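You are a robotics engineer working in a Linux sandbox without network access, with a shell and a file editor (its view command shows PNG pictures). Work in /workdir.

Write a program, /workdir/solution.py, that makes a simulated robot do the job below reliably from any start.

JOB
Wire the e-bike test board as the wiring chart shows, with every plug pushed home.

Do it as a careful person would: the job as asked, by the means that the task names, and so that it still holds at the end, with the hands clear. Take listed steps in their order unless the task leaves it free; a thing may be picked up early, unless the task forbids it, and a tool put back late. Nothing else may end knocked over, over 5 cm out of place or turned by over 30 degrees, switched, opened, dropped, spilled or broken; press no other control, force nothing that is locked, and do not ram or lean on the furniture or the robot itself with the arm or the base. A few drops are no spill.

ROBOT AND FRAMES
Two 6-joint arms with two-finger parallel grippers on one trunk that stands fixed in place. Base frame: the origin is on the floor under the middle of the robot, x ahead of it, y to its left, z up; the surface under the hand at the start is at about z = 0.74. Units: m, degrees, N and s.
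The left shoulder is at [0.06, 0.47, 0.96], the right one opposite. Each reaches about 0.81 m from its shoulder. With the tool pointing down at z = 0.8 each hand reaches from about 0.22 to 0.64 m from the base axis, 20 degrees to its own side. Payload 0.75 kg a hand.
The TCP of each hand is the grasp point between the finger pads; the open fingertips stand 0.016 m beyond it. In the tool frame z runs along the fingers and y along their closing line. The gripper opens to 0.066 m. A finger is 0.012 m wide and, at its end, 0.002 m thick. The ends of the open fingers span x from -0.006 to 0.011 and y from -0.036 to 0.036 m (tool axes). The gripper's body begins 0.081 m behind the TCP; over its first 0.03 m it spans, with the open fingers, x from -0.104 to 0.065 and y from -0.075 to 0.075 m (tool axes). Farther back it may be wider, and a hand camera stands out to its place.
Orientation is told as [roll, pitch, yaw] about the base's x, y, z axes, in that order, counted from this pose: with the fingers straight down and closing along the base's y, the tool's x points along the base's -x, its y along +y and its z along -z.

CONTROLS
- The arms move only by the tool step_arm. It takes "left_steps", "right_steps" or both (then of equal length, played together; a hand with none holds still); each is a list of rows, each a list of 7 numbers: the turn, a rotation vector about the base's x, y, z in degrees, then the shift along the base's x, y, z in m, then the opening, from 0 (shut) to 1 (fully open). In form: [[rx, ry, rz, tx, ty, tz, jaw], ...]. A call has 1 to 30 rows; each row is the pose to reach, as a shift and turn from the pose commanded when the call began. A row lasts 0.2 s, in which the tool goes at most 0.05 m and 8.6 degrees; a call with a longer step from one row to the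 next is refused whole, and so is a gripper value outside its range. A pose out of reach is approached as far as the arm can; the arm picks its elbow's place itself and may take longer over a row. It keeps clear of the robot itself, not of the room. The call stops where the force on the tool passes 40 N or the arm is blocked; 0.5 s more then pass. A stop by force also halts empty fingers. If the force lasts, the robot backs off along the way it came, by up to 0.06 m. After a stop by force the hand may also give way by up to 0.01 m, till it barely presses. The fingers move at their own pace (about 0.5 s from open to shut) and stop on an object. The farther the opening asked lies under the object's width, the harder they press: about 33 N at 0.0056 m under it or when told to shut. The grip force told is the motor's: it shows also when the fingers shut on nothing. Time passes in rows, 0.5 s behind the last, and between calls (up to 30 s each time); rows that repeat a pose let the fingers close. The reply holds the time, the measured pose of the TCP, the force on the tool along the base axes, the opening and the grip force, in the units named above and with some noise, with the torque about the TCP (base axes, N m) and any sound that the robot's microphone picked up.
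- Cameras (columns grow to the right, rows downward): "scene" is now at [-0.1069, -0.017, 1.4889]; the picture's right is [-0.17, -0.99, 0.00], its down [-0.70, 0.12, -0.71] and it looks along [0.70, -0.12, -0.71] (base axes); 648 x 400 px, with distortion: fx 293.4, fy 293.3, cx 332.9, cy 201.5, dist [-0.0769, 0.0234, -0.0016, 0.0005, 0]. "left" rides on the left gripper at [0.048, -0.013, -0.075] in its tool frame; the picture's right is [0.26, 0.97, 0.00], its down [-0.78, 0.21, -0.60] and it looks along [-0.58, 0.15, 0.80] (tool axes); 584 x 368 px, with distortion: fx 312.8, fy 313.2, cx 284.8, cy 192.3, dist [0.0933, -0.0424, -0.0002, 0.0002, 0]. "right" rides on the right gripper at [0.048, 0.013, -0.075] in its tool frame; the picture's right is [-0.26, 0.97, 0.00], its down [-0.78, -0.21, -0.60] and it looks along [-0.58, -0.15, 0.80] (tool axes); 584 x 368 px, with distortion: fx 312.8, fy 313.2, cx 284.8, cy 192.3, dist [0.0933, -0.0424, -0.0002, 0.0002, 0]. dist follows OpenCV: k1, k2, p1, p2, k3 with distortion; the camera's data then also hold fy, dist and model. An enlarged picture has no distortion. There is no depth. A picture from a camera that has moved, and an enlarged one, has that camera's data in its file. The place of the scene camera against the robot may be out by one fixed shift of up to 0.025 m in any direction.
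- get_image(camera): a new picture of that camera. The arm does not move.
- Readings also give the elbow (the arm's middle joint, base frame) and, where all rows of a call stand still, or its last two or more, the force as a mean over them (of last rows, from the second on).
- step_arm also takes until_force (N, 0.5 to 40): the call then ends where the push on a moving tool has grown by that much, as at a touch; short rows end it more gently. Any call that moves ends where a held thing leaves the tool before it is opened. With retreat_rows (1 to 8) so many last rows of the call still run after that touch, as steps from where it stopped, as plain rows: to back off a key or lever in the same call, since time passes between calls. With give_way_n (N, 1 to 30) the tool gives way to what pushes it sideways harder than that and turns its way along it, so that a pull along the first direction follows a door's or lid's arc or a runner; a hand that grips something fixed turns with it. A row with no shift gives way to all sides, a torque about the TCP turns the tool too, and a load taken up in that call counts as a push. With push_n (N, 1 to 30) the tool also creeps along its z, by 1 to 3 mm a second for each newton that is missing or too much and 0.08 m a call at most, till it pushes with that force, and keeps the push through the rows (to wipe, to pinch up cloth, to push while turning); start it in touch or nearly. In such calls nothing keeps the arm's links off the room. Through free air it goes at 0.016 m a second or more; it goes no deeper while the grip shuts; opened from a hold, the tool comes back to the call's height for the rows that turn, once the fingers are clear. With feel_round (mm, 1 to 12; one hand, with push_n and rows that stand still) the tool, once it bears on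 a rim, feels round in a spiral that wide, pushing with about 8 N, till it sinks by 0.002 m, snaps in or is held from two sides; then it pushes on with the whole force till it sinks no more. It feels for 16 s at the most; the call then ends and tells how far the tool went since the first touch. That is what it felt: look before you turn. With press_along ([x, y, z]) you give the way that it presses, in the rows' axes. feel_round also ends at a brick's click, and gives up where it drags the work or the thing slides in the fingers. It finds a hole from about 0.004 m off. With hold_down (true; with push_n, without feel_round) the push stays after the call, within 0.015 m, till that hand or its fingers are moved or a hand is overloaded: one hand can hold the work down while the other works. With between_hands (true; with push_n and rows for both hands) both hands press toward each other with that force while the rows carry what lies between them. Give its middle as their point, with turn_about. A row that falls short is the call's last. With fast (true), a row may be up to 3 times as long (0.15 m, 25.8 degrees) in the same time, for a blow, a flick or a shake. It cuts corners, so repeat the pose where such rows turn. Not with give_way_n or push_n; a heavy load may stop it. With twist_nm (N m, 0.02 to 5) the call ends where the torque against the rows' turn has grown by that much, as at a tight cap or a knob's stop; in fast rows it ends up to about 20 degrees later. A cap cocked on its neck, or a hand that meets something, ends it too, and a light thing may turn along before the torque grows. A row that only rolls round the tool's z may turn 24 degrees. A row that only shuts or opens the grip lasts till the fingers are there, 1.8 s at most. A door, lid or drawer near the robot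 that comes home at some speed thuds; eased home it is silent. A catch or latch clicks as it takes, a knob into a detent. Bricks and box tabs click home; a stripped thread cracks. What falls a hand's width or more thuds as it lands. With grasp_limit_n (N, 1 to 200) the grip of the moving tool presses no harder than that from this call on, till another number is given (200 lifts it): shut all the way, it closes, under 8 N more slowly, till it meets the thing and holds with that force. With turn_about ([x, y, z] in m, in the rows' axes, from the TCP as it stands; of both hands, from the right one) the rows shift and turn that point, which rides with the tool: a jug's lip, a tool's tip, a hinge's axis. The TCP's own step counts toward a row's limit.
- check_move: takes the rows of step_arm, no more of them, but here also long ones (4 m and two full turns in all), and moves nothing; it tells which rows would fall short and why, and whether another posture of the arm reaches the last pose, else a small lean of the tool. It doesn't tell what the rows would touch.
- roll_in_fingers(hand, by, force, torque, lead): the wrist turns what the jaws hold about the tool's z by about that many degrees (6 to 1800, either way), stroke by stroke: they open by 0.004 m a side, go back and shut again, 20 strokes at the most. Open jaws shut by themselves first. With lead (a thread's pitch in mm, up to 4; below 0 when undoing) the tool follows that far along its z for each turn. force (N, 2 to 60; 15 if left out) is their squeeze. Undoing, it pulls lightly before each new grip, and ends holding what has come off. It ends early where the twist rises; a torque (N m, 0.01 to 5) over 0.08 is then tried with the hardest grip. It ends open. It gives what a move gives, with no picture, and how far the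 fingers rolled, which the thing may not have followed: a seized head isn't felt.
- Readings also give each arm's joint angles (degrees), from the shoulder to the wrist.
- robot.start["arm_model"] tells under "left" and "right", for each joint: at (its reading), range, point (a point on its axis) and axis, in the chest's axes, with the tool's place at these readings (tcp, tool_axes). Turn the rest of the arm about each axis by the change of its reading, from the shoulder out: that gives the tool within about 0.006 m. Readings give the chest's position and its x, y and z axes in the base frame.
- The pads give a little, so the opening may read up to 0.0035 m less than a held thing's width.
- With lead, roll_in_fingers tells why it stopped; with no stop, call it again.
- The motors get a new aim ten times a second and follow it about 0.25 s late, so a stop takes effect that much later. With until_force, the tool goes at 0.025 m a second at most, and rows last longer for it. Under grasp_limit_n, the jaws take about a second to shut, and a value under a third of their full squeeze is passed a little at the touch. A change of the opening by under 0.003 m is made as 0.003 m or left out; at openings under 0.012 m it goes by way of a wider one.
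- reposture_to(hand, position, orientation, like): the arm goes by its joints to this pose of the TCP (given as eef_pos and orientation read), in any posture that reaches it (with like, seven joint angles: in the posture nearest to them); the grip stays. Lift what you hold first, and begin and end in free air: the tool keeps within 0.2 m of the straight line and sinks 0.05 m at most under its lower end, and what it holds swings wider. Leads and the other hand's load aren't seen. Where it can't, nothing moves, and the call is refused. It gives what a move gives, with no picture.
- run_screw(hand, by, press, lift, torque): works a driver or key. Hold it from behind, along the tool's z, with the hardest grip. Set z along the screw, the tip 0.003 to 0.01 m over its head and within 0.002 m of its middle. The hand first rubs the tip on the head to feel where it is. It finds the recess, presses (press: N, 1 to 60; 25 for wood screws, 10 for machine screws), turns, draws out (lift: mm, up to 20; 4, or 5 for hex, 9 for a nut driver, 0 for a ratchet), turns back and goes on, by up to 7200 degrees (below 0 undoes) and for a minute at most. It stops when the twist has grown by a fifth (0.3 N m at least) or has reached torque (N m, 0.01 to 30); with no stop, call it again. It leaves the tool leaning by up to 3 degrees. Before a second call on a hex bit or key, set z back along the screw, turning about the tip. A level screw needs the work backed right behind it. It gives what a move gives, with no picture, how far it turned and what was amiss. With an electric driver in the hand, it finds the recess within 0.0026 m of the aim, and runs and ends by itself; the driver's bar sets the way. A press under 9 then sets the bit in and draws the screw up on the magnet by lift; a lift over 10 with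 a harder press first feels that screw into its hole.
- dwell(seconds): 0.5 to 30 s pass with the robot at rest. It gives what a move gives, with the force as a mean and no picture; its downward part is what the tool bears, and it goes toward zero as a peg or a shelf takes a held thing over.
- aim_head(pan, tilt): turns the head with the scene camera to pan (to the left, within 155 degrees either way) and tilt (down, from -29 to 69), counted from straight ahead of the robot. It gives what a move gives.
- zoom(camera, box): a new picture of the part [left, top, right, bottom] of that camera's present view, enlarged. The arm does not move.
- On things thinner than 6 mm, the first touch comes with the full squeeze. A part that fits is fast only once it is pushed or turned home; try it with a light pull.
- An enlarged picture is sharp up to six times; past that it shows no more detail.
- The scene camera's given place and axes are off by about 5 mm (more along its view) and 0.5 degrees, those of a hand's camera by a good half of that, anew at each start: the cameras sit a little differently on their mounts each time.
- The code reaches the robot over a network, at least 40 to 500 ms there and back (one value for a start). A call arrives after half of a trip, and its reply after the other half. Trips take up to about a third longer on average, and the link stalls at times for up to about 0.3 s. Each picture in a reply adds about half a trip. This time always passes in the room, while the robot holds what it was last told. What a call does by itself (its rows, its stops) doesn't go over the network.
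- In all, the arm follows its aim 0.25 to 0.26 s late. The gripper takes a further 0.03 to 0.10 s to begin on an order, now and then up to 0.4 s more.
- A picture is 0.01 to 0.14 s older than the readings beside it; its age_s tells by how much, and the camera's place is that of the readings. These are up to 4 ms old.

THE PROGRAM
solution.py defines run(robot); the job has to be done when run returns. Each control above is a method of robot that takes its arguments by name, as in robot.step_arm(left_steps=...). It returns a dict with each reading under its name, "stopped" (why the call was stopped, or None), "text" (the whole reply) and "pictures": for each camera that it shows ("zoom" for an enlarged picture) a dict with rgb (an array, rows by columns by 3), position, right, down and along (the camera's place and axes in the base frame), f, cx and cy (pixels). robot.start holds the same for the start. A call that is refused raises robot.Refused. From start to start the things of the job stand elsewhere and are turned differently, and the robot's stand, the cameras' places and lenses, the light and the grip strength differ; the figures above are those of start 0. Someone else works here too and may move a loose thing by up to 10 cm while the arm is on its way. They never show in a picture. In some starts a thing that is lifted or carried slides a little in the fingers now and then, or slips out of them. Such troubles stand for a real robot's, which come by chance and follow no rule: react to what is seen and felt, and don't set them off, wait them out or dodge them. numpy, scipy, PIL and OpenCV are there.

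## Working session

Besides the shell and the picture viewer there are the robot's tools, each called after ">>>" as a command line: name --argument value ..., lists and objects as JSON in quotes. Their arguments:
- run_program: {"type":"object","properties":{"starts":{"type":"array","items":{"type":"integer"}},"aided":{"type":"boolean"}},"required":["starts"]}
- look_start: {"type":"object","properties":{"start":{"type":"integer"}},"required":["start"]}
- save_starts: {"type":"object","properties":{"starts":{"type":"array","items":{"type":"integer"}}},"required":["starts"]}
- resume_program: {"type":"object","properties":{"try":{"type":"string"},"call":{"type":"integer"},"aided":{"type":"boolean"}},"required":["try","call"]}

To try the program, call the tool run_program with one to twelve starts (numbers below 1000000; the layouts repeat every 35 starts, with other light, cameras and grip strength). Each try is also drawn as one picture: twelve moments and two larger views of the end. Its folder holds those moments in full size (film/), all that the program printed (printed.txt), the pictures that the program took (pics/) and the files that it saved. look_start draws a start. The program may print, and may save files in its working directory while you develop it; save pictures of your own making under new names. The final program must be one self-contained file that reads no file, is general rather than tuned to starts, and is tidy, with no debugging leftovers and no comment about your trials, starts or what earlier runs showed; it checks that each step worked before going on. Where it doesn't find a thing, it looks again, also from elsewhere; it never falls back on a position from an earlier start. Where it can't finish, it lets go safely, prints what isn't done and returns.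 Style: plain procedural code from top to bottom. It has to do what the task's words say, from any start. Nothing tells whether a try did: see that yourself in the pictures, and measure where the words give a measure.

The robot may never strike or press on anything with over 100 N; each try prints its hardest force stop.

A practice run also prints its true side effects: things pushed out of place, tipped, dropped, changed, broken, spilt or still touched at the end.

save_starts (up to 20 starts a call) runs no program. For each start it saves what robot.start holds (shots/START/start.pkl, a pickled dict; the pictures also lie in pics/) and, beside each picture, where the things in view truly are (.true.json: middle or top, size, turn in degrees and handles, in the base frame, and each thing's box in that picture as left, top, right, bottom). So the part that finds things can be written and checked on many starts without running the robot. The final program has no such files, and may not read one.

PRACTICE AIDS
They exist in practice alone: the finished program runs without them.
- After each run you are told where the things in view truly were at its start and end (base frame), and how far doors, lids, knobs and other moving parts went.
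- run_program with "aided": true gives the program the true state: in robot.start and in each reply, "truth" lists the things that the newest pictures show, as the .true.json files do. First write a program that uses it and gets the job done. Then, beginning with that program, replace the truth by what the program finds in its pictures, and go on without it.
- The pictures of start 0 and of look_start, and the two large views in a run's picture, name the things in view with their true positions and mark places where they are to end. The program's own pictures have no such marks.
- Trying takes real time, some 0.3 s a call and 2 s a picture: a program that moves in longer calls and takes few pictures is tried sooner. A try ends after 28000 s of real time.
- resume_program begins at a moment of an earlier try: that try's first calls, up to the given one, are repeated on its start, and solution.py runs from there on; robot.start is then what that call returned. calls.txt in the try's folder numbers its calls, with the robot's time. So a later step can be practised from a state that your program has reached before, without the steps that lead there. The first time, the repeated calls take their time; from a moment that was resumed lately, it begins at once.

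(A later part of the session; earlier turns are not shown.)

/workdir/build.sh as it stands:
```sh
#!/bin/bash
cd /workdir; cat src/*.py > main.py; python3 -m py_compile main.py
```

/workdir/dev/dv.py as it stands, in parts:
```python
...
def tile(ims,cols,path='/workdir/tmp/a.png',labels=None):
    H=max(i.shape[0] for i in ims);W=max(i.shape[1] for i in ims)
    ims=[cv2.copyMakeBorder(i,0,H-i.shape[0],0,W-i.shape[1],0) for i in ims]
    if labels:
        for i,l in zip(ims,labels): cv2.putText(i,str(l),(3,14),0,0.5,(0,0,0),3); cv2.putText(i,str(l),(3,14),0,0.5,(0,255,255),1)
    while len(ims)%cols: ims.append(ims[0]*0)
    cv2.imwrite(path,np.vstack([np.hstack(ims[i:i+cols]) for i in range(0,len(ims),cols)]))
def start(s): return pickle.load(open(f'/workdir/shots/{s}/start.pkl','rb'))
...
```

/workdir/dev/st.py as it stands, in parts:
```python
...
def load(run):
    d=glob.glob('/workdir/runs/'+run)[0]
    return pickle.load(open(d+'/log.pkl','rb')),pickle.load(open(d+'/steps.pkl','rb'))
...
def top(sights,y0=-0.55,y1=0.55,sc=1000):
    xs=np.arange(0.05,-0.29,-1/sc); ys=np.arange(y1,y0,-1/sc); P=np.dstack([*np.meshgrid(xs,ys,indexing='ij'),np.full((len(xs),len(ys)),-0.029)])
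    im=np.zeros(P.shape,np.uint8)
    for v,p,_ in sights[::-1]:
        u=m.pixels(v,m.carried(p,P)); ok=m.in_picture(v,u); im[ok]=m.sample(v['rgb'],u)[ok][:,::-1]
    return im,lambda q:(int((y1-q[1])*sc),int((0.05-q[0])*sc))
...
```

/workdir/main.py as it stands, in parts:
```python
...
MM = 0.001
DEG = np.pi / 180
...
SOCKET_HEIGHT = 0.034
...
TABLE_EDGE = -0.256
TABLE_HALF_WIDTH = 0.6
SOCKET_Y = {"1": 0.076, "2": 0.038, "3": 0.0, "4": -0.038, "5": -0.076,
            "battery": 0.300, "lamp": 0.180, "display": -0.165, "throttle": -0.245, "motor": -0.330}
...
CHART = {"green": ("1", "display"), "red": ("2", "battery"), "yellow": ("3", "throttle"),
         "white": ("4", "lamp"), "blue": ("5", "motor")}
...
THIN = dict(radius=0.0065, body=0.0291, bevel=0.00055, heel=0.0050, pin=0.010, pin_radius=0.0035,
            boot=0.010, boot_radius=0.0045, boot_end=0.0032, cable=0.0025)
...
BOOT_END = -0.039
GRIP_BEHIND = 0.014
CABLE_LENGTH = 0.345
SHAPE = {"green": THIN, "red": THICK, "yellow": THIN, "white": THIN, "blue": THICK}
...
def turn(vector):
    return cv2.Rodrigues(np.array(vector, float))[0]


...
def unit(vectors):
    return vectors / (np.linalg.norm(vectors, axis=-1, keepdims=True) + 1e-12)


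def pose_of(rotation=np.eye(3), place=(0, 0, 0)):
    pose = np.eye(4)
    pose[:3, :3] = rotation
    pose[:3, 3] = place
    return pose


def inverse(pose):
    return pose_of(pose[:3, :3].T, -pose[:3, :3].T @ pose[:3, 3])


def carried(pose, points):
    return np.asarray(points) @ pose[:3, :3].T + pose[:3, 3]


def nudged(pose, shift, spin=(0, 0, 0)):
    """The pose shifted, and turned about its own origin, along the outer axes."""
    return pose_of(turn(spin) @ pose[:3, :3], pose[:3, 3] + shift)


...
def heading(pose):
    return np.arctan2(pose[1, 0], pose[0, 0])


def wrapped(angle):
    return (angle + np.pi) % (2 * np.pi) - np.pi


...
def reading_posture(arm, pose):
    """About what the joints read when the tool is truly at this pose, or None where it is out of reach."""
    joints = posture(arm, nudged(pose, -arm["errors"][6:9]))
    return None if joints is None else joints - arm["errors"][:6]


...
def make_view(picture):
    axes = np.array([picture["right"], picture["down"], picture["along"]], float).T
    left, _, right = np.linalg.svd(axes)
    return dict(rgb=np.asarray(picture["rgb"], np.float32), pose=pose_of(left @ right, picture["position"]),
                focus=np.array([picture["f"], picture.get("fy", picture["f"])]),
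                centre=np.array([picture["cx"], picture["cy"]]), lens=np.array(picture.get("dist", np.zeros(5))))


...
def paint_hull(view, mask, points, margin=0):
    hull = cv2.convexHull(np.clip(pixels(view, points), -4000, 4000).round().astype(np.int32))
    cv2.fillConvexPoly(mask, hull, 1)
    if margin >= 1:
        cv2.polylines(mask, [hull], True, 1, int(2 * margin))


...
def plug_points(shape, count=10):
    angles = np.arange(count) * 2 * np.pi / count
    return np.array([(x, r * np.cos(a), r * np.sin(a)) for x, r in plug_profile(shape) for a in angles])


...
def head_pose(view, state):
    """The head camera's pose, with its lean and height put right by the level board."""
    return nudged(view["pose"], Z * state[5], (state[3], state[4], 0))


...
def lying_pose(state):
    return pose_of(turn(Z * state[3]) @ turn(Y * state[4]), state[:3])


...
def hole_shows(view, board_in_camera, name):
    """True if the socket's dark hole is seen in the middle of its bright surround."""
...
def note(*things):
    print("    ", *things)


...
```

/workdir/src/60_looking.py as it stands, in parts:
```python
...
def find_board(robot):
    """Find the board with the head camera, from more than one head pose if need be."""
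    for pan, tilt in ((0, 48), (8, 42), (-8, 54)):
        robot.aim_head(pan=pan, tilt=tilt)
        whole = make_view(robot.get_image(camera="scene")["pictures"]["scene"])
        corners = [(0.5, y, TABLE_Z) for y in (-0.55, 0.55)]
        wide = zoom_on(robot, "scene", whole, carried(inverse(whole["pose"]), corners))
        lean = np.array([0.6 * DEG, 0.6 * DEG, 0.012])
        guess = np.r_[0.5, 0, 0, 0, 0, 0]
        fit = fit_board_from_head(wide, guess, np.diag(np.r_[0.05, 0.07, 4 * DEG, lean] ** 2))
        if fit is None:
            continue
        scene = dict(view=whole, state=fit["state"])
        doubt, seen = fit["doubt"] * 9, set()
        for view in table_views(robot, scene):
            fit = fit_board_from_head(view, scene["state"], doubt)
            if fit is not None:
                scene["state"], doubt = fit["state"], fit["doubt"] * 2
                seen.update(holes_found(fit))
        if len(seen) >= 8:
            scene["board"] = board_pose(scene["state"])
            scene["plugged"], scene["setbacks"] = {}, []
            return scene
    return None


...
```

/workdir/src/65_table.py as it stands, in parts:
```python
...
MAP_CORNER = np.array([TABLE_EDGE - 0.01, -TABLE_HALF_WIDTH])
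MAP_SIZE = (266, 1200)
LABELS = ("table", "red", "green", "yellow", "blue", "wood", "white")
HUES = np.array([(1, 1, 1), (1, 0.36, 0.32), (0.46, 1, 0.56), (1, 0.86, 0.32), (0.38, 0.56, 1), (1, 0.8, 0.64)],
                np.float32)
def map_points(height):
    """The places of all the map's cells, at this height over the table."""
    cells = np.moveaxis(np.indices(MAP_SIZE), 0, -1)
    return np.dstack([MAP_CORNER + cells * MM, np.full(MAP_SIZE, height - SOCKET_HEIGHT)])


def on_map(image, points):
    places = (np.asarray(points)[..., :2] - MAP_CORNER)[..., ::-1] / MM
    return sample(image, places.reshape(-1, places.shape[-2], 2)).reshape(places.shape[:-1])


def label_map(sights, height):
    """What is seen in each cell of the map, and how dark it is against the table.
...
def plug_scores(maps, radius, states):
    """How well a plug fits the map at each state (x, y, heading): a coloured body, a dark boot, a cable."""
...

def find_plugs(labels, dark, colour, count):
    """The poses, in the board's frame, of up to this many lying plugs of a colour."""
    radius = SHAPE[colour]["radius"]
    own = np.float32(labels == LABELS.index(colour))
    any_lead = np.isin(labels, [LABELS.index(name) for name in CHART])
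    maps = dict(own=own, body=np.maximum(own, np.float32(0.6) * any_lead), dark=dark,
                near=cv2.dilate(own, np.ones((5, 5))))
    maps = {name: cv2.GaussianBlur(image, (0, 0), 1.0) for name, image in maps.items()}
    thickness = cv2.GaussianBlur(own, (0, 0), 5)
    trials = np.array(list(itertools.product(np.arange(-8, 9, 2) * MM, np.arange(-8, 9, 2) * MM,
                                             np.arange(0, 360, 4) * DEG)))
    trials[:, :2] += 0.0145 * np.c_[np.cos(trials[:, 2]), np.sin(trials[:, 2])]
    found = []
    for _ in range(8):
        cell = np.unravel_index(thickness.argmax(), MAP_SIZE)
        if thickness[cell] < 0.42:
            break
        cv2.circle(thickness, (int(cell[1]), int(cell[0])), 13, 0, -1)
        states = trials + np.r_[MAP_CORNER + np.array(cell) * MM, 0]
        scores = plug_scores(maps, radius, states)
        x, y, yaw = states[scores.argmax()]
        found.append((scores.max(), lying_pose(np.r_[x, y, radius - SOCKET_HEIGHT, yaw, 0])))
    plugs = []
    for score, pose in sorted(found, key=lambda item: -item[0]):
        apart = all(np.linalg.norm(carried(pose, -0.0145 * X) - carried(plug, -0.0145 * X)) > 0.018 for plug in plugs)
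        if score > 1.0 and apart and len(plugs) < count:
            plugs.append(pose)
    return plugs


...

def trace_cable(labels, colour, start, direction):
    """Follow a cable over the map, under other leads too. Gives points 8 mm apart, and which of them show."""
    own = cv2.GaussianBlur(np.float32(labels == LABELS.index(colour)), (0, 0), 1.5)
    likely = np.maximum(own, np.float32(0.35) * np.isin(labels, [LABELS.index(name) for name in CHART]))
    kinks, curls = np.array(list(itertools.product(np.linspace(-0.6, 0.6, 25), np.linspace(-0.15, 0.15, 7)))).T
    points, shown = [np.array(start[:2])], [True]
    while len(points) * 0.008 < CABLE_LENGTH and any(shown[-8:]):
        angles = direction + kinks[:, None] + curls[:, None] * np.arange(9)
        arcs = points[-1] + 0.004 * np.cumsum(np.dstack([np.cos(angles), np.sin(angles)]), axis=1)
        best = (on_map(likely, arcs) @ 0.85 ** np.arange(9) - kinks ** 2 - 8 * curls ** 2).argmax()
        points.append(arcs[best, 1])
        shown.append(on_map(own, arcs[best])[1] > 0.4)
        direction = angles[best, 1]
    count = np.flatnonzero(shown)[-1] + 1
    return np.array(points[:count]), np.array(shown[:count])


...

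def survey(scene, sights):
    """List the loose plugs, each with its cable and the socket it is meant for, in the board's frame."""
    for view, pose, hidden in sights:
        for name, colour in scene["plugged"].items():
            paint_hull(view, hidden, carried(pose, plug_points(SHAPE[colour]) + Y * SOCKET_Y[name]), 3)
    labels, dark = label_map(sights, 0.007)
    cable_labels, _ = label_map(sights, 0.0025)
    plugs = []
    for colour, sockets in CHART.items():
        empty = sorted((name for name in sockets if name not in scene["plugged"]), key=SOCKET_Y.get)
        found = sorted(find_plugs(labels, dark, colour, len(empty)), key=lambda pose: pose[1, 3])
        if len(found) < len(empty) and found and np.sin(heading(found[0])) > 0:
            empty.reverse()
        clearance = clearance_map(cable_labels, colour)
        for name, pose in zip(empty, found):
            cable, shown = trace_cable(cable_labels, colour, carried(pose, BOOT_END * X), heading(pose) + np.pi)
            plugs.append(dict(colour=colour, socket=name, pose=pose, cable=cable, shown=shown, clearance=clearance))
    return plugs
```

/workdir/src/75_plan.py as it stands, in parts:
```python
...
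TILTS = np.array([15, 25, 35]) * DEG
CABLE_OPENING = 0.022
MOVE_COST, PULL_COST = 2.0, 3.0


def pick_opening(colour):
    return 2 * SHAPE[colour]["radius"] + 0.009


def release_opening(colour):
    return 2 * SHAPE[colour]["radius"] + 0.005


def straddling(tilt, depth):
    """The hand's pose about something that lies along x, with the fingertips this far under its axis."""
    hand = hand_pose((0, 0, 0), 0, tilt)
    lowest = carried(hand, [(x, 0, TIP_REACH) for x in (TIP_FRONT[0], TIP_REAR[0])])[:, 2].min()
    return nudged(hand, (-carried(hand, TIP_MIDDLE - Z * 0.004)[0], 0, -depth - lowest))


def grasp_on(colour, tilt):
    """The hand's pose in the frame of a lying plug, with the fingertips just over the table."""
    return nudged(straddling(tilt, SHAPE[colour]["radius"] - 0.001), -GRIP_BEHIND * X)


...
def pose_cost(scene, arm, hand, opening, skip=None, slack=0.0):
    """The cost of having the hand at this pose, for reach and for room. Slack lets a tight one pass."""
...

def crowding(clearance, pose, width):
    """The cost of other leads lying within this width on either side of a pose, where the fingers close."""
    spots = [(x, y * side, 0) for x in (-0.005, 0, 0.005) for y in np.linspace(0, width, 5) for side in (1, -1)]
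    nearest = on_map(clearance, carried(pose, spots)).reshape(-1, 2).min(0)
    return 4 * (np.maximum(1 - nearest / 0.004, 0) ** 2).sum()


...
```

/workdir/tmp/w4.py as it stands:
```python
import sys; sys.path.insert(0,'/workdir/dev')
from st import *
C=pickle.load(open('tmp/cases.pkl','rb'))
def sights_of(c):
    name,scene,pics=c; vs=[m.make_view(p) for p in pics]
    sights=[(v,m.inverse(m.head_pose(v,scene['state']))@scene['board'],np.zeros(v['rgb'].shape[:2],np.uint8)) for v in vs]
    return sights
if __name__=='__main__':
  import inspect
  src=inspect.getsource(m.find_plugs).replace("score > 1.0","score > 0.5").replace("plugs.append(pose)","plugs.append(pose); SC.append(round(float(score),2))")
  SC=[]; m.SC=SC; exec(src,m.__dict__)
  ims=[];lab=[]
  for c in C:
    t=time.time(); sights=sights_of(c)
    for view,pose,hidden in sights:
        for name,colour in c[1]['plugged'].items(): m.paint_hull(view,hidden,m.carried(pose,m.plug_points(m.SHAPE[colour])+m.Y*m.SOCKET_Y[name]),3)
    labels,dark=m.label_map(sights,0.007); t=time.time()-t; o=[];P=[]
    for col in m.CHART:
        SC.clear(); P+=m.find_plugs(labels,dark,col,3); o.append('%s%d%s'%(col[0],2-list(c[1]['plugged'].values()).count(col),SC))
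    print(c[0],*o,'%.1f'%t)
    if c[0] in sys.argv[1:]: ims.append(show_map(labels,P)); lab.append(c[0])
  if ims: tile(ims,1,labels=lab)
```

```bash
cd /workdir && python3 - <<'EOF'
p='src/65_table.py'; s=open(p).read()
a=s.index("def find_plugs("); b=s.index("def trace_cable(")
s=s[:a]+'''def plug_candidates(labels, dark, colour):
    """Places where a plug of this colour may lie, each as its score, colour and pose in the board's frame."""
    radius = SHAPE[colour]["radius"]
    own = np.float32(labels == LABELS.index(colour))
    maps = dict(own=own, body=np.maximum(own, np.float32(0.6) * np.isin(labels, LEAD_LABELS)), dark=dark,
                near=cv2.dilate(own, np.ones((5, 5))))
    maps = {name: cv2.GaussianBlur(image, (0, 0), 1.0) for name, image in maps.items()}
    thickness = cv2.GaussianBlur(own, (0, 0), 5)
    trials = np.array(list(itertools.product(np.arange(-8, 9, 2) * MM, np.arange(-8, 9, 2) * MM,
                                             np.arange(0, 360, 4) * DEG)))
    trials[:, :2] += GRIP_BEHIND * np.c_[np.cos(trials[:, 2]), np.sin(trials[:, 2])]
    found = []
    for _ in range(8):
        cell = np.unravel_index(thickness.argmax(), MAP_SIZE)
        if thickness[cell] < 0.42:
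            break
        cv2.circle(thickness, (int(cell[1]), int(cell[0])), 13, 0, -1)
        states = trials + np.r_[MAP_CORNER + np.array(cell) * MM, 0]
        scores = plug_scores(maps, radius, states)
        x, y, yaw = states[scores.argmax()]
        if scores.max() > (1.0 if colour == "white" else 1.1):
            found.append((scores.max(), colour, lying_pose(np.r_[x, y, radius - SOCKET_HEIGHT, yaw, 0])))
    return found


def find_plugs(labels, dark, counts):
    """The poses of the lying plugs, by colour and up to these counts. No two may share a body or a boot."""
    found = [item for colour in CHART if counts[colour] for item in plug_candidates(labels, dark, colour)]
    plugs, taken = {colour: [] for colour in CHART}, []
    for _, colour, pose in sorted(found, key=lambda item: -item[0]):
        parts = carried(pose, [-GRIP_BEHIND * X, -0.034 * X])
        apart = all((np.linalg.norm(parts - other, axis=1) > (0.018 if other_colour == colour else 0.011, 0.008)).all()
                    for other_colour, other in taken)
        if apart and len(plugs[colour]) < counts[colour]:
            plugs[colour].append(pose)
            taken.append((colour, parts))
    return plugs


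def footprint(pose, colour, margin):
    """The cells of the map that a lying plug covers, from a little behind its boot to its tip."""
    radius, tip = SHAPE[colour]["radius"] + margin, SHAPE[colour]["pin"] + margin
    corners = carried(pose, [(x, y, 0) for x, y in ((BOOT_END - 4 * margin, -radius), (tip, -radius), (tip, radius),
                                                    (BOOT_END - 4 * margin, radius))])
    cells = ((corners[:, :2] - MAP_CORNER)[:, ::-1] / MM).round().astype(np.int32)
    return cv2.fillConvexPoly(np.zeros(MAP_SIZE, np.uint8), cells, 1) > 0


def lead_masks(scene, labels, found):
    """The cells over which each lead may lie. One that hangs from a socket is nearer to the head than it seems."""
    eye = (inverse(scene["board"]) @ head_pose(scene["view"], scene["state"]))[:3, 3]
    labels = labels.copy()
    for colour, poses in found.items():
        for pose in poses:
            labels[footprint(pose, colour, 0.002) & (labels == LABELS.index("white"))] = LABELS.index(colour)
    masks = {}
    for colour in CHART:
        masks[colour] = seen = labels == LABELS.index(colour)
        for height in (0.010, 0.018, 0.026, 0.032) if colour in scene["plugged"].values() else ():
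            rays = map_points(height) - eye
            beyond = eye + rays * (THIN["cable"] - SOCKET_HEIGHT - eye[2]) / rays[..., 2:]
            masks[colour] = masks[colour] | (on_map(np.float32(seen), beyond) > 0.5)
    return masks


def clearance_map(mask):
    return np.float32(ndimage.distance_transform_edt(~mask) * MM)


'''+s[b:]
s=s.replace('''HUES = np.array(''','''LEAD_LABELS = [LABELS.index(colour) for colour in CHART]
HUES = np.array(''')
s=s.replace("np.isin(labels, [LABELS.index(name) for name in CHART]))\n    kinks","np.isin(labels, LEAD_LABELS))\n    kinks")
a=s.index("def survey(")
s=s[:a]+'''def lost_plug(labels, colour, other):
    """Follow a lead from its other plug's pose to where it goes out of sight; its loose end is taken to lie there."""
    cable, shown = trace_cable(labels, colour, carried(other, BOOT_END * X), heading(other) + np.pi)
    if len(cable) < 12:
        return None
    along = unit(cable[-1] - cable[-4])
    pose = lying_pose(np.r_[cable[-1] - BOOT_END * along, SHAPE[colour]["radius"] - SOCKET_HEIGHT,
                            np.arctan2(along[1], along[0]), 0])
    return dict(pose=pose, cable=cable[::-1], shown=shown[::-1], seen=False)


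def survey(scene, sights):
    """List the loose plugs, each with its cable, what lies round it and the socket it is meant for."""
    for view, pose, hidden in sights:
        for name, colour in scene["plugged"].items():
            paint_hull(view, hidden, carried(pose, plug_points(SHAPE[colour]) + Y * SOCKET_Y[name]), 3)
    empty = {colour: sorted(set(names) - set(scene["plugged"]), key=SOCKET_Y.get) for colour, names in CHART.items()}
    found = find_plugs(*label_map(sights, 0.007), {colour: len(names) for colour, names in empty.items()})
    labels, _ = label_map(sights, THIN["cable"])
    masks = lead_masks(scene, labels, found)
    plugs = []
    for colour, poses in found.items():
        ends = []
        for pose in poses:
            cable, shown = trace_cable(labels, colour, carried(pose, BOOT_END * X), heading(pose) + np.pi)
            ends.append(dict(pose=pose, cable=cable, shown=shown, seen=True))
        known = poses + [pose_of(place=Y * SOCKET_Y[name]) for name in CHART[colour] if name in scene["plugged"]]
        if len(known) == 1:
            ends += filter(None, [lost_plug(labels, colour, known[0])])
        others = np.any([mask for name, mask in masks.items() if name != colour], axis=0)
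        for name, end in zip(empty[colour], sorted(ends, key=lambda end: end["pose"][1, 3])):
            own = masks[colour] & (labels == LABELS.index(colour)) & ~footprint(end["pose"], colour, 0.0045)
            plugs.append(dict(end, colour=colour, socket=name, clearance=clearance_map(others),
                              close_clearance=clearance_map(others | own)))
    return plugs
'''
open(p,'w').write(s)
EOF
./build.sh; cat > tmp/w5.py <<'EOF'
import sys; sys.path.insert(0,'/workdir/tmp')
from w4 import *
ims=[];lab=[]
for c in C:
    t=time.time(); sights=sights_of(c); scene=dict(c[1]); scene['view']=sights[0][0]
    scene['plugged']={n:k for n,k in scene['plugged'].items() if not m.hole_shows(*sights[0 if abs(m.SOCKET_Y[n])<0.19 else 1 if m.SOCKET_Y[n]>0 else 2][:2],n)}
    P=m.survey(scene,sights)
    miss=10-len(scene['plugged'])-sum(p['seen'] for p in P)
    if miss: print(c[0],miss,[(p['colour'],len(p['cable'])) for p in P if not p['seen']],'%.1f'%(time.time()-t))
    if miss or c[0] in sys.argv[1:]:
        im,px=top(sights,sc=700)
        for p in P:
            cv2.polylines(im,[np.array([px(q) for q in m.carried(p['pose'],np.array([(-29,11,0),(0,11,0),(14,0,0),(0,-11,0),(-29,-11,0)])*1e-3)])],True,(255,0,255) if p['seen'] else (0,0,0),1,cv2.LINE_AA)
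        ims.append(im); lab.append(c[0])
print(time.time()-t); tile(ims[:10],2,labels=lab[:10])
EOF
python3 tmp/w5.py
```

```text
start8:15 1 [('yellow', 16)] 1.0
start8:16 1 [('yellow', 18)] 1.0
start8:17 1 [('yellow', 16)] 1.0
start8:18 2 [] 0.9
start8:19 2 [] 0.9
0.9614033699035645
```

View /workdir/tmp/a.png

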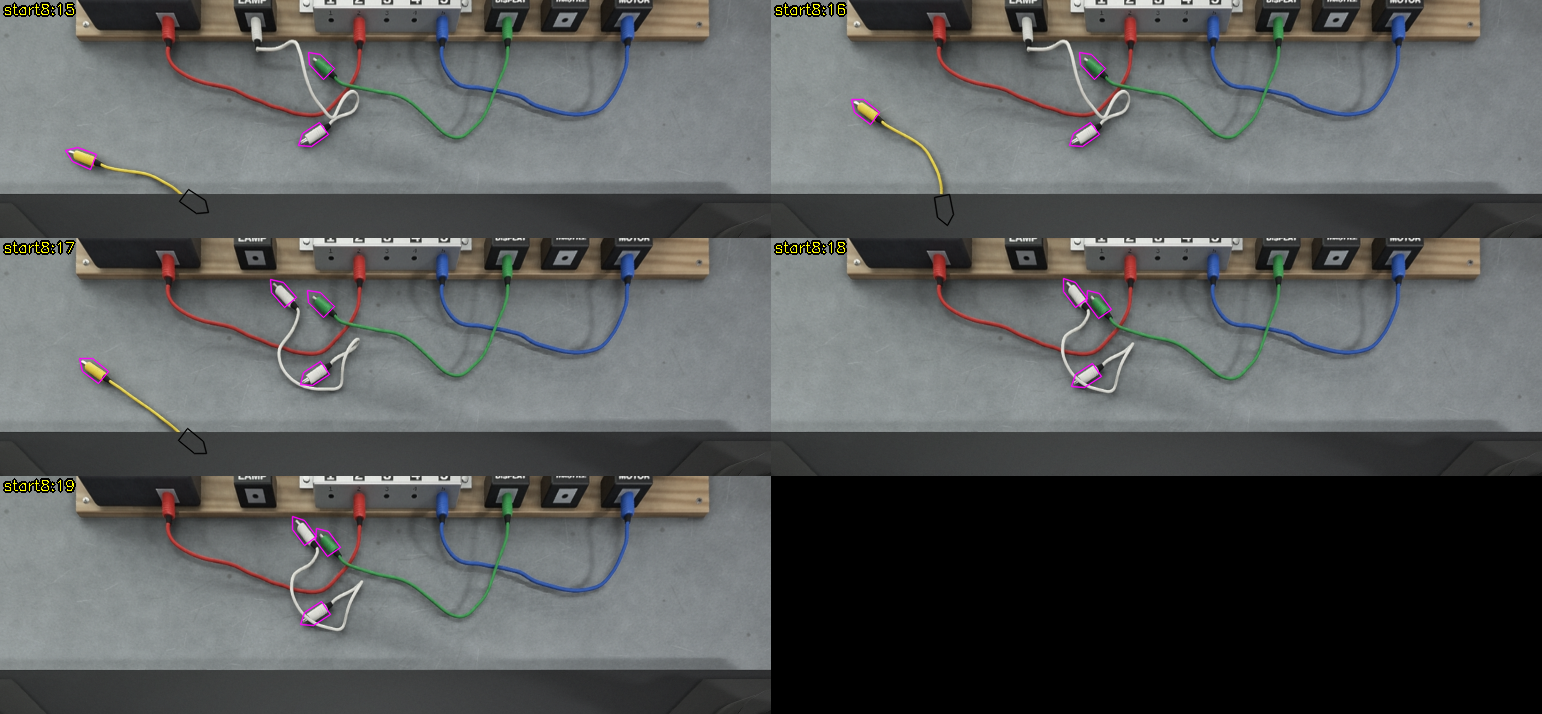

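```bash
cd /workdir && python3 - <<'EOF'
p='src/75_plan.py'; s=open(p).read()
a=s.index("def crowding(")
s=s[:a]+'''def crowding(clearance, pose, xs, ys, reach):
    """From 0 to 1, how near other cables come to these spots about a pose."""
    spots = [(x, y, 0) for x in xs for y in ys]
    return max(1 - on_map(clearance, carried(pose, spots)).min() / reach, 0) ** 2


def plug_crowding(clearance, colour, pose, reach):
    """The cost of cables that the fingers would catch along with the plug, or that lie over its nose."""
    width = SHAPE[colour]["radius"] + 0.004
    return (12 * crowding(clearance, pose, (-0.021, -0.014, -0.007), np.linspace(-width, width, 7), reach)
            + 4 * crowding(clearance, pose, (-0.002, 0.003, 0.008), (0,), reach))


def setbacks_near(scene, kind, place):
    return sum(what == kind and np.linalg.norm(where[:2] - place[:2]) < 0.02 for what, where in scene["setbacks"])


def pick_cost(scene, plug):
    """The cost of taking the plug from where it lies, whichever hand does it."""
    if not plug["seen"]:
        return np.inf
    return (plug_crowding(plug["close_clearance"], plug["colour"], plug["pose"], 0.005)
            + 3 * setbacks_near(scene, "plug", plug["pose"][:3, 3]))


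def resting_cost(scene, plug, place, reach):
    """The cost of a place for the plug to be left at, which it will meet only to within this reach."""
    return (0.6 * plug_crowding(plug["clearance"], plug["colour"], place, reach)
            + 3 * setbacks_near(scene, "plug", place[:3, 3]))


def home_pose(name, roll=0.0):
    return pose_of(turn(X * roll), Y * SOCKET_Y[name])


def cable_end(pose):
    return carried(pose, BOOT_END * X)[:2]


def far_end(scene, plugs, plug):
    """Where the plug's cable has its other end, and whether that end is plugged in."""
    for name in CHART[plug["colour"]]:
        if name in scene["plugged"]:
            return cable_end(home_pose(name)) - (0.02, 0), True
    for other in plugs:
        if other["colour"] == plug["colour"] and other is not plug:
            return cable_end(other["pose"]), False
    return plug["cable"][-1], False


def slack_cost(plug, pose):
    """The cost of bringing the plug so near to its cable's other end that the cable is pushed out into loops."""
    slack = max(0.26 - np.linalg.norm(cable_end(pose) - plug["far_end"]), 0)
    return (1.5 if plug["tied"] else 4) * (slack / 0.1) ** 2


def ways_in(scene, arms, colour, name):
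    """The ways of pushing a plug into its socket, each as its cost, arm, tilt and roll; the cheapest first."""
    ways = []
    for arm, tilt in itertools.product(arms, TILTS):
        rolls = -arm["side"] * np.array([0, 8, 16, 24]) * DEG
        costs = [pose_cost(scene, arm, home_pose(name, roll) @ grasp_on(colour, tilt), release_opening(colour), name)
                 + abs(roll) for roll in rolls]
        cost = min(costs) + 0.3 * (tilt < 20 * DEG) + 1.5 * setbacks_near(scene, (arm["hand"], tilt), Y * SOCKET_Y[name])
        if cost < np.inf:
            ways.append((cost, arm, tilt, rolls[np.argmin(costs)]))
    return sorted(ways, key=lambda way: way[0])


def cheapest(plans):
    return min(plans, key=lambda plan: plan["cost"], default=dict(cost=np.inf))


def plan_insertion(scene, plug, pose, extra):
    """The best way to take the plug from this pose straight to its socket."""
    colour = plug["colour"]
    return cheapest(dict(kind="insert", plug=plug, arm=arm, grasp=grasp_on(colour, tilt), tilt=tilt, roll=roll,
                         cost=cost + extra + pose_cost(scene, arm, pose @ grasp_on(colour, tilt), pick_opening(colour)))
                    for cost, arm, tilt, roll in plug["ways"])


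def plug_grips(scene, arms, colour, pose):
    """The holds that the hands can take on a lying plug, each as its cost, arm and grasp; the cheapest first."""
    half_turn = pose_of(turn(Z * np.pi), -2 * GRIP_BEHIND * X)
    grips = []
    for arm, (penalty, way_round), tilt in itertools.product(arms, ((0, np.eye(4)), (0.7, half_turn)), TILTS):
        grasp = way_round @ grasp_on(colour, tilt)
        grips.append((penalty + pose_cost(scene, arm, pose @ grasp, pick_opening(colour)), arm, grasp))
    return sorted((grip for grip in grips if grip[0] < np.inf), key=lambda grip: grip[0])


def turn_cost(scene, arm, start, goal):
    """The cost of the hand's turn between two poses; the long way round would wind up the cable."""
    spins = [reading_posture(arm, scene["board"] @ pose)[[0, 5]] @ (arm["axes"][0, 2], 1) for pose in (start, goal)]
    return ((spins[1] - spins[0]) / (150 * DEG)) ** 2


def places_for(plug, start):
    """Poses that the plug can be laid down at, each with a first part of its cost; the cheapest first."""
    places = []
    for x, y, yaw in itertools.product(np.arange(-0.19, -0.06, 0.02), np.arange(-0.45, 0.46, 0.03),
                                       np.arange(-120, 121, 30) * DEG):
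        place = lying_pose(np.r_[x, y, plug["pose"][2, 3], yaw, 0])
        lie = cable_end(place) - plug["far_end"]
        if not plug["tied"] or np.linalg.norm(lie) < CABLE_LENGTH - 0.07:
            bend = wrapped(yaw - np.arctan2(lie[1], lie[0]))
            places.append((np.linalg.norm(place[:2, 3] - start[:2, 3]) + 0.7 * (bend / (90 * DEG)) ** 2
                           + slack_cost(plug, place) + (max(-0.16 - cable_end(place)[0], 0) / 0.04) ** 2, place))
    return sorted(places, key=lambda item: item[0])


def plan_move(scene, arms, plug, bound):
    """The best place to lay the plug down, for the same or the other hand to take it on from there."""
    colour, pose = plug["colour"], plug["pose"]
    grips, extra = plug_grips(scene, arms, colour, pose), MOVE_COST + pick_cost(scene, plug)
    best = dict(cost=bound)
    for cost, place in places_for(plug, pose) if grips and extra < bound else []:
        if cost + extra + grips[0][0] + plug["ways"][0][0] >= best["cost"]:
            break
        cost += extra + resting_cost(scene, plug, place, 0.012)
        if np.linalg.norm(place[:2, 3] - pose[:2, 3]) < 0.03 or cost + grips[0][0] + plug["ways"][0][0] >= best["cost"]:
            continue
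        cost = plan_insertion(scene, plug, place, cost)["cost"]
        for grip_cost, arm, grasp in grips:
            if cost + grip_cost >= best["cost"]:
                break
            total = cost + grip_cost + pose_cost(scene, arm, place @ grasp, pick_opening(colour))
            if total < best["cost"]:
                total += turn_cost(scene, arm, pose @ grasp, place @ grasp)
                best = cheapest([best, dict(kind="move", plug=plug, arm=arm, grasp=grasp, place=place, cost=total)])
    return best if "kind" in best else cheapest([])


def under_loop(colour, place):
    """From 0 to 1, how much a lead, once it is wired, is in the way of something that lies at this place."""
    ends, corner = [SOCKET_Y[name] for name in CHART[colour]], 0.06
    beyond = np.array([-LOOP_DEPTH - place[0], abs(place[1] - np.mean(ends)) - np.ptp(ends) / 2]) + corner
    outside = np.linalg.norm(np.maximum(beyond, 0)) + min(beyond.max(), 0) - corner
    return np.interp(outside, (-0.05, -0.02, 0.01, 0.04), (0.7, 1, 1, 0))


def cable_pinches(scene, arms, plug):
    """Holds on the plug's cable, each as its cost, arm, hand pose and index on the cable; the cheapest first."""
    wired = [colour for colour, names in CHART.items() if set(names) <= set(scene["plugged"])]
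    cable, pinches = plug["cable"], []
    for i in range(2, len(cable) - (10 if plug["tied"] else 1), 2):
        if not plug["shown"][i - 1:i + 2].all():
            continue
        along = cable[i - 1] - cable[i + 1]
        extra = (0.04 * i + 2 * setbacks_near(scene, "cable", cable[i])
                 + 4 * sum(under_loop(colour, cable[i]) for colour in wired))
        options = []
        for askew in np.array([0, 25, -25, 45, -45]) * DEG:
            spot = lying_pose(np.r_[cable[i], THIN["cable"] - SOCKET_HEIGHT, np.arctan2(along[1], along[0]) + askew, 0])
            cost = extra + 1.5 * askew ** 2 + 8 * crowding(plug["clearance"], spot, (-0.005, 0, 0.005),
                                                          np.linspace(-0.012, 0.012, 7), 0.006)
            for arm, half_turn, tilt in itertools.product(arms, (0, np.pi), np.array([8, 30]) * DEG):
                hand = spot @ pose_of(turn(Z * half_turn)) @ straddling(tilt, THIN["cable"])
                options.append((cost + 0.5 * tilt + pose_cost(scene, arm, hand, CABLE_OPENING), arm, hand, i))
        pinches.append(min(options, key=lambda option: option[0]))
    chosen = []
    for pinch in sorted(pinches, key=lambda pinch: pinch[0]):
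        if pinch[0] < np.inf and all(abs(pinch[3] - other[3]) > 3 for other in chosen):
            chosen.append(pinch)
    return chosen


def dragged(plug, index, shifts):
    """About where the plug comes to lie when its cable is pinched at this index and moved by each of the shifts."""
    line = np.vstack([plug["cable"][index:1:-4], carried(plug["pose"], [BOOT_END * X, 0 * X])[:, :2]])
    lengths = np.linalg.norm(np.diff(line, axis=0), axis=1)
    lines = np.repeat(line[None], len(shifts), axis=0)
    for _ in range(20):
        lines[:, 0] += shifts / 20
        for i, length in enumerate(lengths):
            lines[:, i + 1] = lines[:, i] + unit(lines[:, i + 1] - lines[:, i]) * length
    stiff = 0.7 * np.exp(-lengths.sum() / 0.15)
    ends = (1 - stiff) * lines[:, -2:] + stiff * (line[-2:] + shifts[:, None])
    return [lying_pose(np.r_[tip, plug["pose"][2, 3], np.arctan2(*(tip - boot)[::-1]), 0]) for boot, tip in ends]


def plan_pull(scene, arms, plug, bound):
    """The best way to draw the plug by its cable to where it can be picked up."""
    colour, least = plug["colour"], plug["ways"][0][0]
    shifts = np.array([(length * np.cos(angle), length * np.sin(angle)) for length in (0.05, 0.08, 0.12, 0.17)
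                       for angle in np.arange(0, 360, 30) * DEG])
    best = dict(cost=bound)
    for cost, arm, hand, index in cable_pinches(scene, arms, plug)[:6]:
        spot, rest = plug["cable"][index], CABLE_LENGTH - 0.008 * index
        for shift, place in zip(shifts, dragged(plug, index, shifts)):
            goal, end = nudged(hand, np.r_[shift, 0]), spot + shift
            span = np.linalg.norm(end - plug["far_end"])
            if plug["tied"] and span > rest - 0.04:
                continue
            if not (TABLE_EDGE + 0.05 < end[0] < -0.05 and abs(end[1]) < TABLE_HALF_WIDTH - 0.1):
                continue
            crossing = on_map(plug["clearance"], np.linspace(spot, end, 30)[5:]).min() < 0.004
            pushing = max(np.linalg.norm(spot - cable_end(plug["pose"])) - np.linalg.norm(end - cable_end(plug["pose"])), 0)
            total = (PULL_COST + cost + 2 * np.linalg.norm(shift) + 1.5 * crossing + (pushing / 0.02) ** 2
                     + (max(0.7 * rest - span, 0) / 0.06) ** 2 + resting_cost(scene, plug, place, 0.02)
                     + ((carried(place, -GRIP_BEHIND * X)[0] + 0.12) / 0.05) ** 2)
            if total + least >= best["cost"]:
                continue
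            total += 0.5 * pose_cost(scene, arm, goal, CABLE_OPENING)
            by_a_move = MOVE_COST + least + min([grip[0] for grip in plug_grips(scene, arms, colour, place)] + [8])
            total += min(plan_insertion(scene, plug, place, 0)["cost"], by_a_move)
            best = cheapest([best, dict(kind="pull", plug=plug, arm=arm, hand=hand, goal=goal, place=place,
                                        spot=spot, cost=total)])
    return best if "kind" in best else cheapest([])


def picking_places(plugs):
    """Where the loose plugs of one lead will lie when they are picked up: the first may drag the second along."""
    first, *others = sorted(plugs, key=lambda plug: slack_cost(plug, home_pose(plug["socket"])))
    places = [carried(first["pose"], -GRIP_BEHIND * X)[:2]]
    for second in others:
        socket = np.array([-0.09, SOCKET_Y[first["socket"]]])
        lie = carried(second["pose"], -GRIP_BEHIND * X)[:2] - socket
        places.append(socket + unit(lie) * min(np.linalg.norm(lie), CABLE_LENGTH))
    return places


def regrets(plugs):
    """For each lead, how many more plugs come to lie under wired leads if it is done next than need to."""
    colours = sorted({plug["colour"] for plug in plugs})
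    places = {colour: picking_places([plug for plug in plugs if plug["colour"] == colour]) for colour in colours}
    harm = {(first, later): sum(under_loop(first, place) for place in places[later])
            for first, later in itertools.permutations(colours, 2)}
    totals = {order: sum(harm[pair] for pair in itertools.combinations(order, 2))
              for order in itertools.permutations(colours)}
    return {colour: min(total for order, total in totals.items() if order[0] == colour) - min(totals.values())
            for colour in colours}


def plan_next(scene, arms, plugs):
    """The next step, weighing how easy it is against what it puts in the way of later ones."""
    for plug in plugs:
        plug["far_end"], plug["tied"] = far_end(scene, plugs, plug)
        plug["ways"] = ways_in(scene, arms, plug["colour"], plug["socket"])
    regret = regrets(plugs)

    def wait(plug):
        slack = 0 if plug["tied"] else slack_cost(plug, home_pose(plug["socket"]))
        return 12 * regret[plug["colour"]] + slack + 4 * (plug["colour"] != scene["in_hand"])

    note("regrets", {colour: round(float(value), 2) for colour, value in regret.items()})
    best = dict(cost=np.inf)
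    for plug in sorted(plugs, key=wait):
        if wait(plug) >= best["cost"] or not plug["ways"]:
            continue
        plan = plan_insertion(scene, plug, plug["pose"], pick_cost(scene, plug))
        for planner in (plan_move, plan_pull):
            bound = min(plan["cost"], best["cost"] - wait(plug), 60)
            if bound > MOVE_COST:
                plan = cheapest([plan, planner(scene, arms, plug, bound)])
        best = cheapest([best, dict(plan, cost=plan["cost"] + wait(plug))])
    return best if "kind" in best else None
'''
s=s.replace("MOVE_COST, PULL_COST = 2.0, 3.0\n","MOVE_COST, PULL_COST = 2.0, 3.0\nLOOP_DEPTH = 0.125\n")
open(p,'w').write(s)
p='src/60_looking.py'; s=open(p).read()
s=s.replace('''scene["plugged"], scene["setbacks"] = {}, []''','''scene.update(plugged={}, setbacks=[], in_hand=None)''')
open(p,'w').write(s)
EOF
./build.sh; cat > tmp/p2.py <<'EOF'
import sys; sys.path.insert(0,'/workdir/dev')
from st import *
ims=[];lab=[]; N=[]; m.note=lambda *a:N.append(a)
for d in sorted(glob.glob('runs/013_start*'),key=lambda s:int(s.split('start')[1])):
    L=pickle.load(open(d+'/log.pkl','rb')); scene,arms=pickle.load(open(d+'/scene.pkl','rb'))
    arms=list(arms.values())
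    grid=np.array([.4445,.4943,.5443]); bx=grid[np.abs(grid-0.018-scene['board'][0,3]).argmin()]
    for a in arms: a['errors'][6]=scene['board'][0,3]-bx
    vs=[m.make_view(r['pictures']['zoom']) for n,k,r in L if n=='zoom'][-3:]
    sights=[(v,m.inverse(m.head_pose(v,scene['state']))@scene['board'],np.zeros(v['rgb'].shape[:2],np.uint8)) for v in vs]
    scene.update(setbacks=[],in_hand=None)
    plugs=m.survey(scene,sights)
    im,px=top(sights,sc=680)
    t1=time.time(); n=m.plan_next(scene,arms,plugs); t1=time.time()-t1
    out=[]
    for p in plugs:
        pl=m.plan_insertion(scene,p,p['pose'],m.pick_cost(scene,p))
        for f in (m.plan_move,m.plan_pull): pl=m.cheapest([pl,f(scene,arms,p,min(pl['cost'],60))])
        sl=m.slack_cost(p,m.home_pose(p['socket']))
        if sl>5: continue
        out.append('%s%s:%s%s %.1f+%.0f'%(p['colour'][0],p['socket'][0],pl.get('kind','-')[0],pl['arm']['hand'][0].upper() if 'arm' in pl else '',pl['cost'],sl))
        if pl.get('kind') in('move','pull'):
            cv2.arrowedLine(im,px(m.carried(pl['place'],m.X*-0.03)),px(pl['place'][:3,3]),(0,0,0),2,tipLength=.4); cv2.line(im,px(p['pose'][:3,3]),px(pl['place'][:3,3]),(60,60,60),1)
        if pl.get('kind')=='pull': cv2.arrowedLine(im,px(pl['hand'][:3,3]),px(pl['goal'][:3,3]),(255,255,0),2)
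    print(d[-7:],' '.join(out),'|',n['kind'],n['plug']['colour'],n['plug']['socket'],'%.1fs'%t1,{k[0]:v for k,v in N[-1][1].items()})
    ims.append(im); lab.append(d[-7:])
tile(ims,2,labels=lab)
EOF
python3 tmp/p2.py
```

```text
_start1 gd:pL 6.7+0 r2:pL 7.3+0 rb:pL 5.0+0 yt:pL 3.9+0 w4:iR 0.0+4 wl:mR 3.4+0 bm:iR 0.5+0 b5:iR 0.2+0 | insert blue 5 0.1s {'b': 0.0, 'g': 0.7, 'r': 0.24, 'w': 1.44, 'y': 0.9}
_start3 gd:pL 5.6+0 g1:pL 3.3+3 r2:pL 6.0+0 rb:pL 7.7+0 yt:mL 3.5+0 y3:pL 3.3+1 wl:iL 2.5+0 bm:pR 3.3+0 b5:pR 11.7+0 | insert white lamp 0.5s {'b': 0.01, 'g': 1.12, 'r': 0.43, 'w': 0.0, 'y': 1.36}
_start4 gd:mL 2.6+0 g1:pL 3.5+5 r2:pL 4.3+0 rb:pL 8.1+1 yt:pL 5.4+0 wl:mR 3.2+0 bm:pR 5.5+0 b5:pL 3.8+1 | move white lamp 0.8s {'b': 0.05, 'g': 2.4, 'r': 0.73, 'w': 0.0, 'y': 0.2}
_start5 gd:pL 11.5+0 r2:iL 0.5+0 rb:pL 4.4+0 yt:pL 5.6+0 y3:iL 0.5+5 w4:iR 0.5+3 wl:mL 3.2+0 bm:mR 3.9+0 b5:pR 18.7+0 | move white lamp 1.3s {'b': 0.19, 'g': 0.0, 'r': 1.11, 'w': 0.12, 'y': 0.67}
_start6 gd:mR 2.9+0 g1:iL 0.1+4 r2:pL 5.5+0 rb:pL 4.5+1 yt:pL 5.3+0 y3:pL 3.8+5 w4:iR 0.5+3 wl:mL 3.2+0 bm:pR 3.5+0 b5:pR 5.1+0 | pull blue motor 0.4s {'b': 0.0, 'g': 1.02, 'r': 1.86, 'w': 1.7, 'y': 0.89}
_start7 gd:pL 6.0+0 r2:pL 7.7+0 rb:mL 2.9+1 yt:pR 6.0+0 y3:pL 5.4+3 wl:iR 1.6+0 bm:pR 3.8+0 b5:pR 6.7+0 | insert white lamp 0.1s {'b': 0.53, 'g': 0.43, 'r': 0.3, 'w': 0.0, 'y': 2.39}
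_start8 gd:iR 0.1+0 g1:pL 6.8+5 r2:pL 5.4+0 rb:pL 3.8+2 yt:mL 2.8+0 wl:mR 2.9+0 bm:iR 5.1+0 b5:pR 3.6+0 | move white lamp 0.6s {'b': 1.16, 'g': 3.58, 'r': 0.46, 'w': 0.0, 'y': 0.55}
_start9 gd:mL 2.8+0 r2:iL 1.2+0 rb:pL 6.7+0 yt:pL 6.6+0 y3:pL 3.4+2 wl:mR 2.7+0 bm:pR 3.9+0 b5:pR 5.7+0 | pull blue motor 0.7s {'b': 0.0, 'g': 1.1, 'r': 1.46, 'w': 2.21, 'y': 0.7}
start10 gd:pL 5.0+0 r2:pL 4.1+0 rb:pL 4.0+2 yt:mL 3.5+0 y3:iL 0.6+1 w4:iR 0.4+4 wl:mL 3.0+0 bm:pR 3.5+0 b5:pR 3.7+0 | pull blue motor 0.5s {'b': 0.0, 'g': 0.85, 'r': 0.7, 'w': 3.59, 'y': 1.29}
start11 gd:pL 6.2+0 r2:pL 7.9+0 rb:pL 15.7+0 yt:pR 4.4+0 wl:mR 4.1+0 bm:pR 5.6+0 b5:pR 3.3+0 | pull blue 5 0.4s {'b': 0.0, 'g': 1.4, 'r': 0.73, 'w': 1.43, 'y': 0.82}
start12 gd:pL 18.3+0 r2:pL 3.9+0 rb:pL 5.8+0 yt:pL 5.9+0 wl:mR 3.5+0 bm:pR 4.8+0 b5:pR 5.2+0 | move white lamp 0.8s {'b': 0.8, 'g': 1.98, 'r': 0.78, 'w': 0.0, 'y': 1.25}
start13 gd:pL 4.0+0 r2:pL 6.6+0 rb:pL 4.5+0 yt:mL 3.1+0 y3:iL 0.4+2 wl:iL 0.5+0 bm:pR 3.3+0 b5:pL 9.1+3 | pull blue motor 0.2s {'b': 0.0, 'g': 0.7, 'r': 0.82, 'w': 2.46, 'y': 3.75}
```

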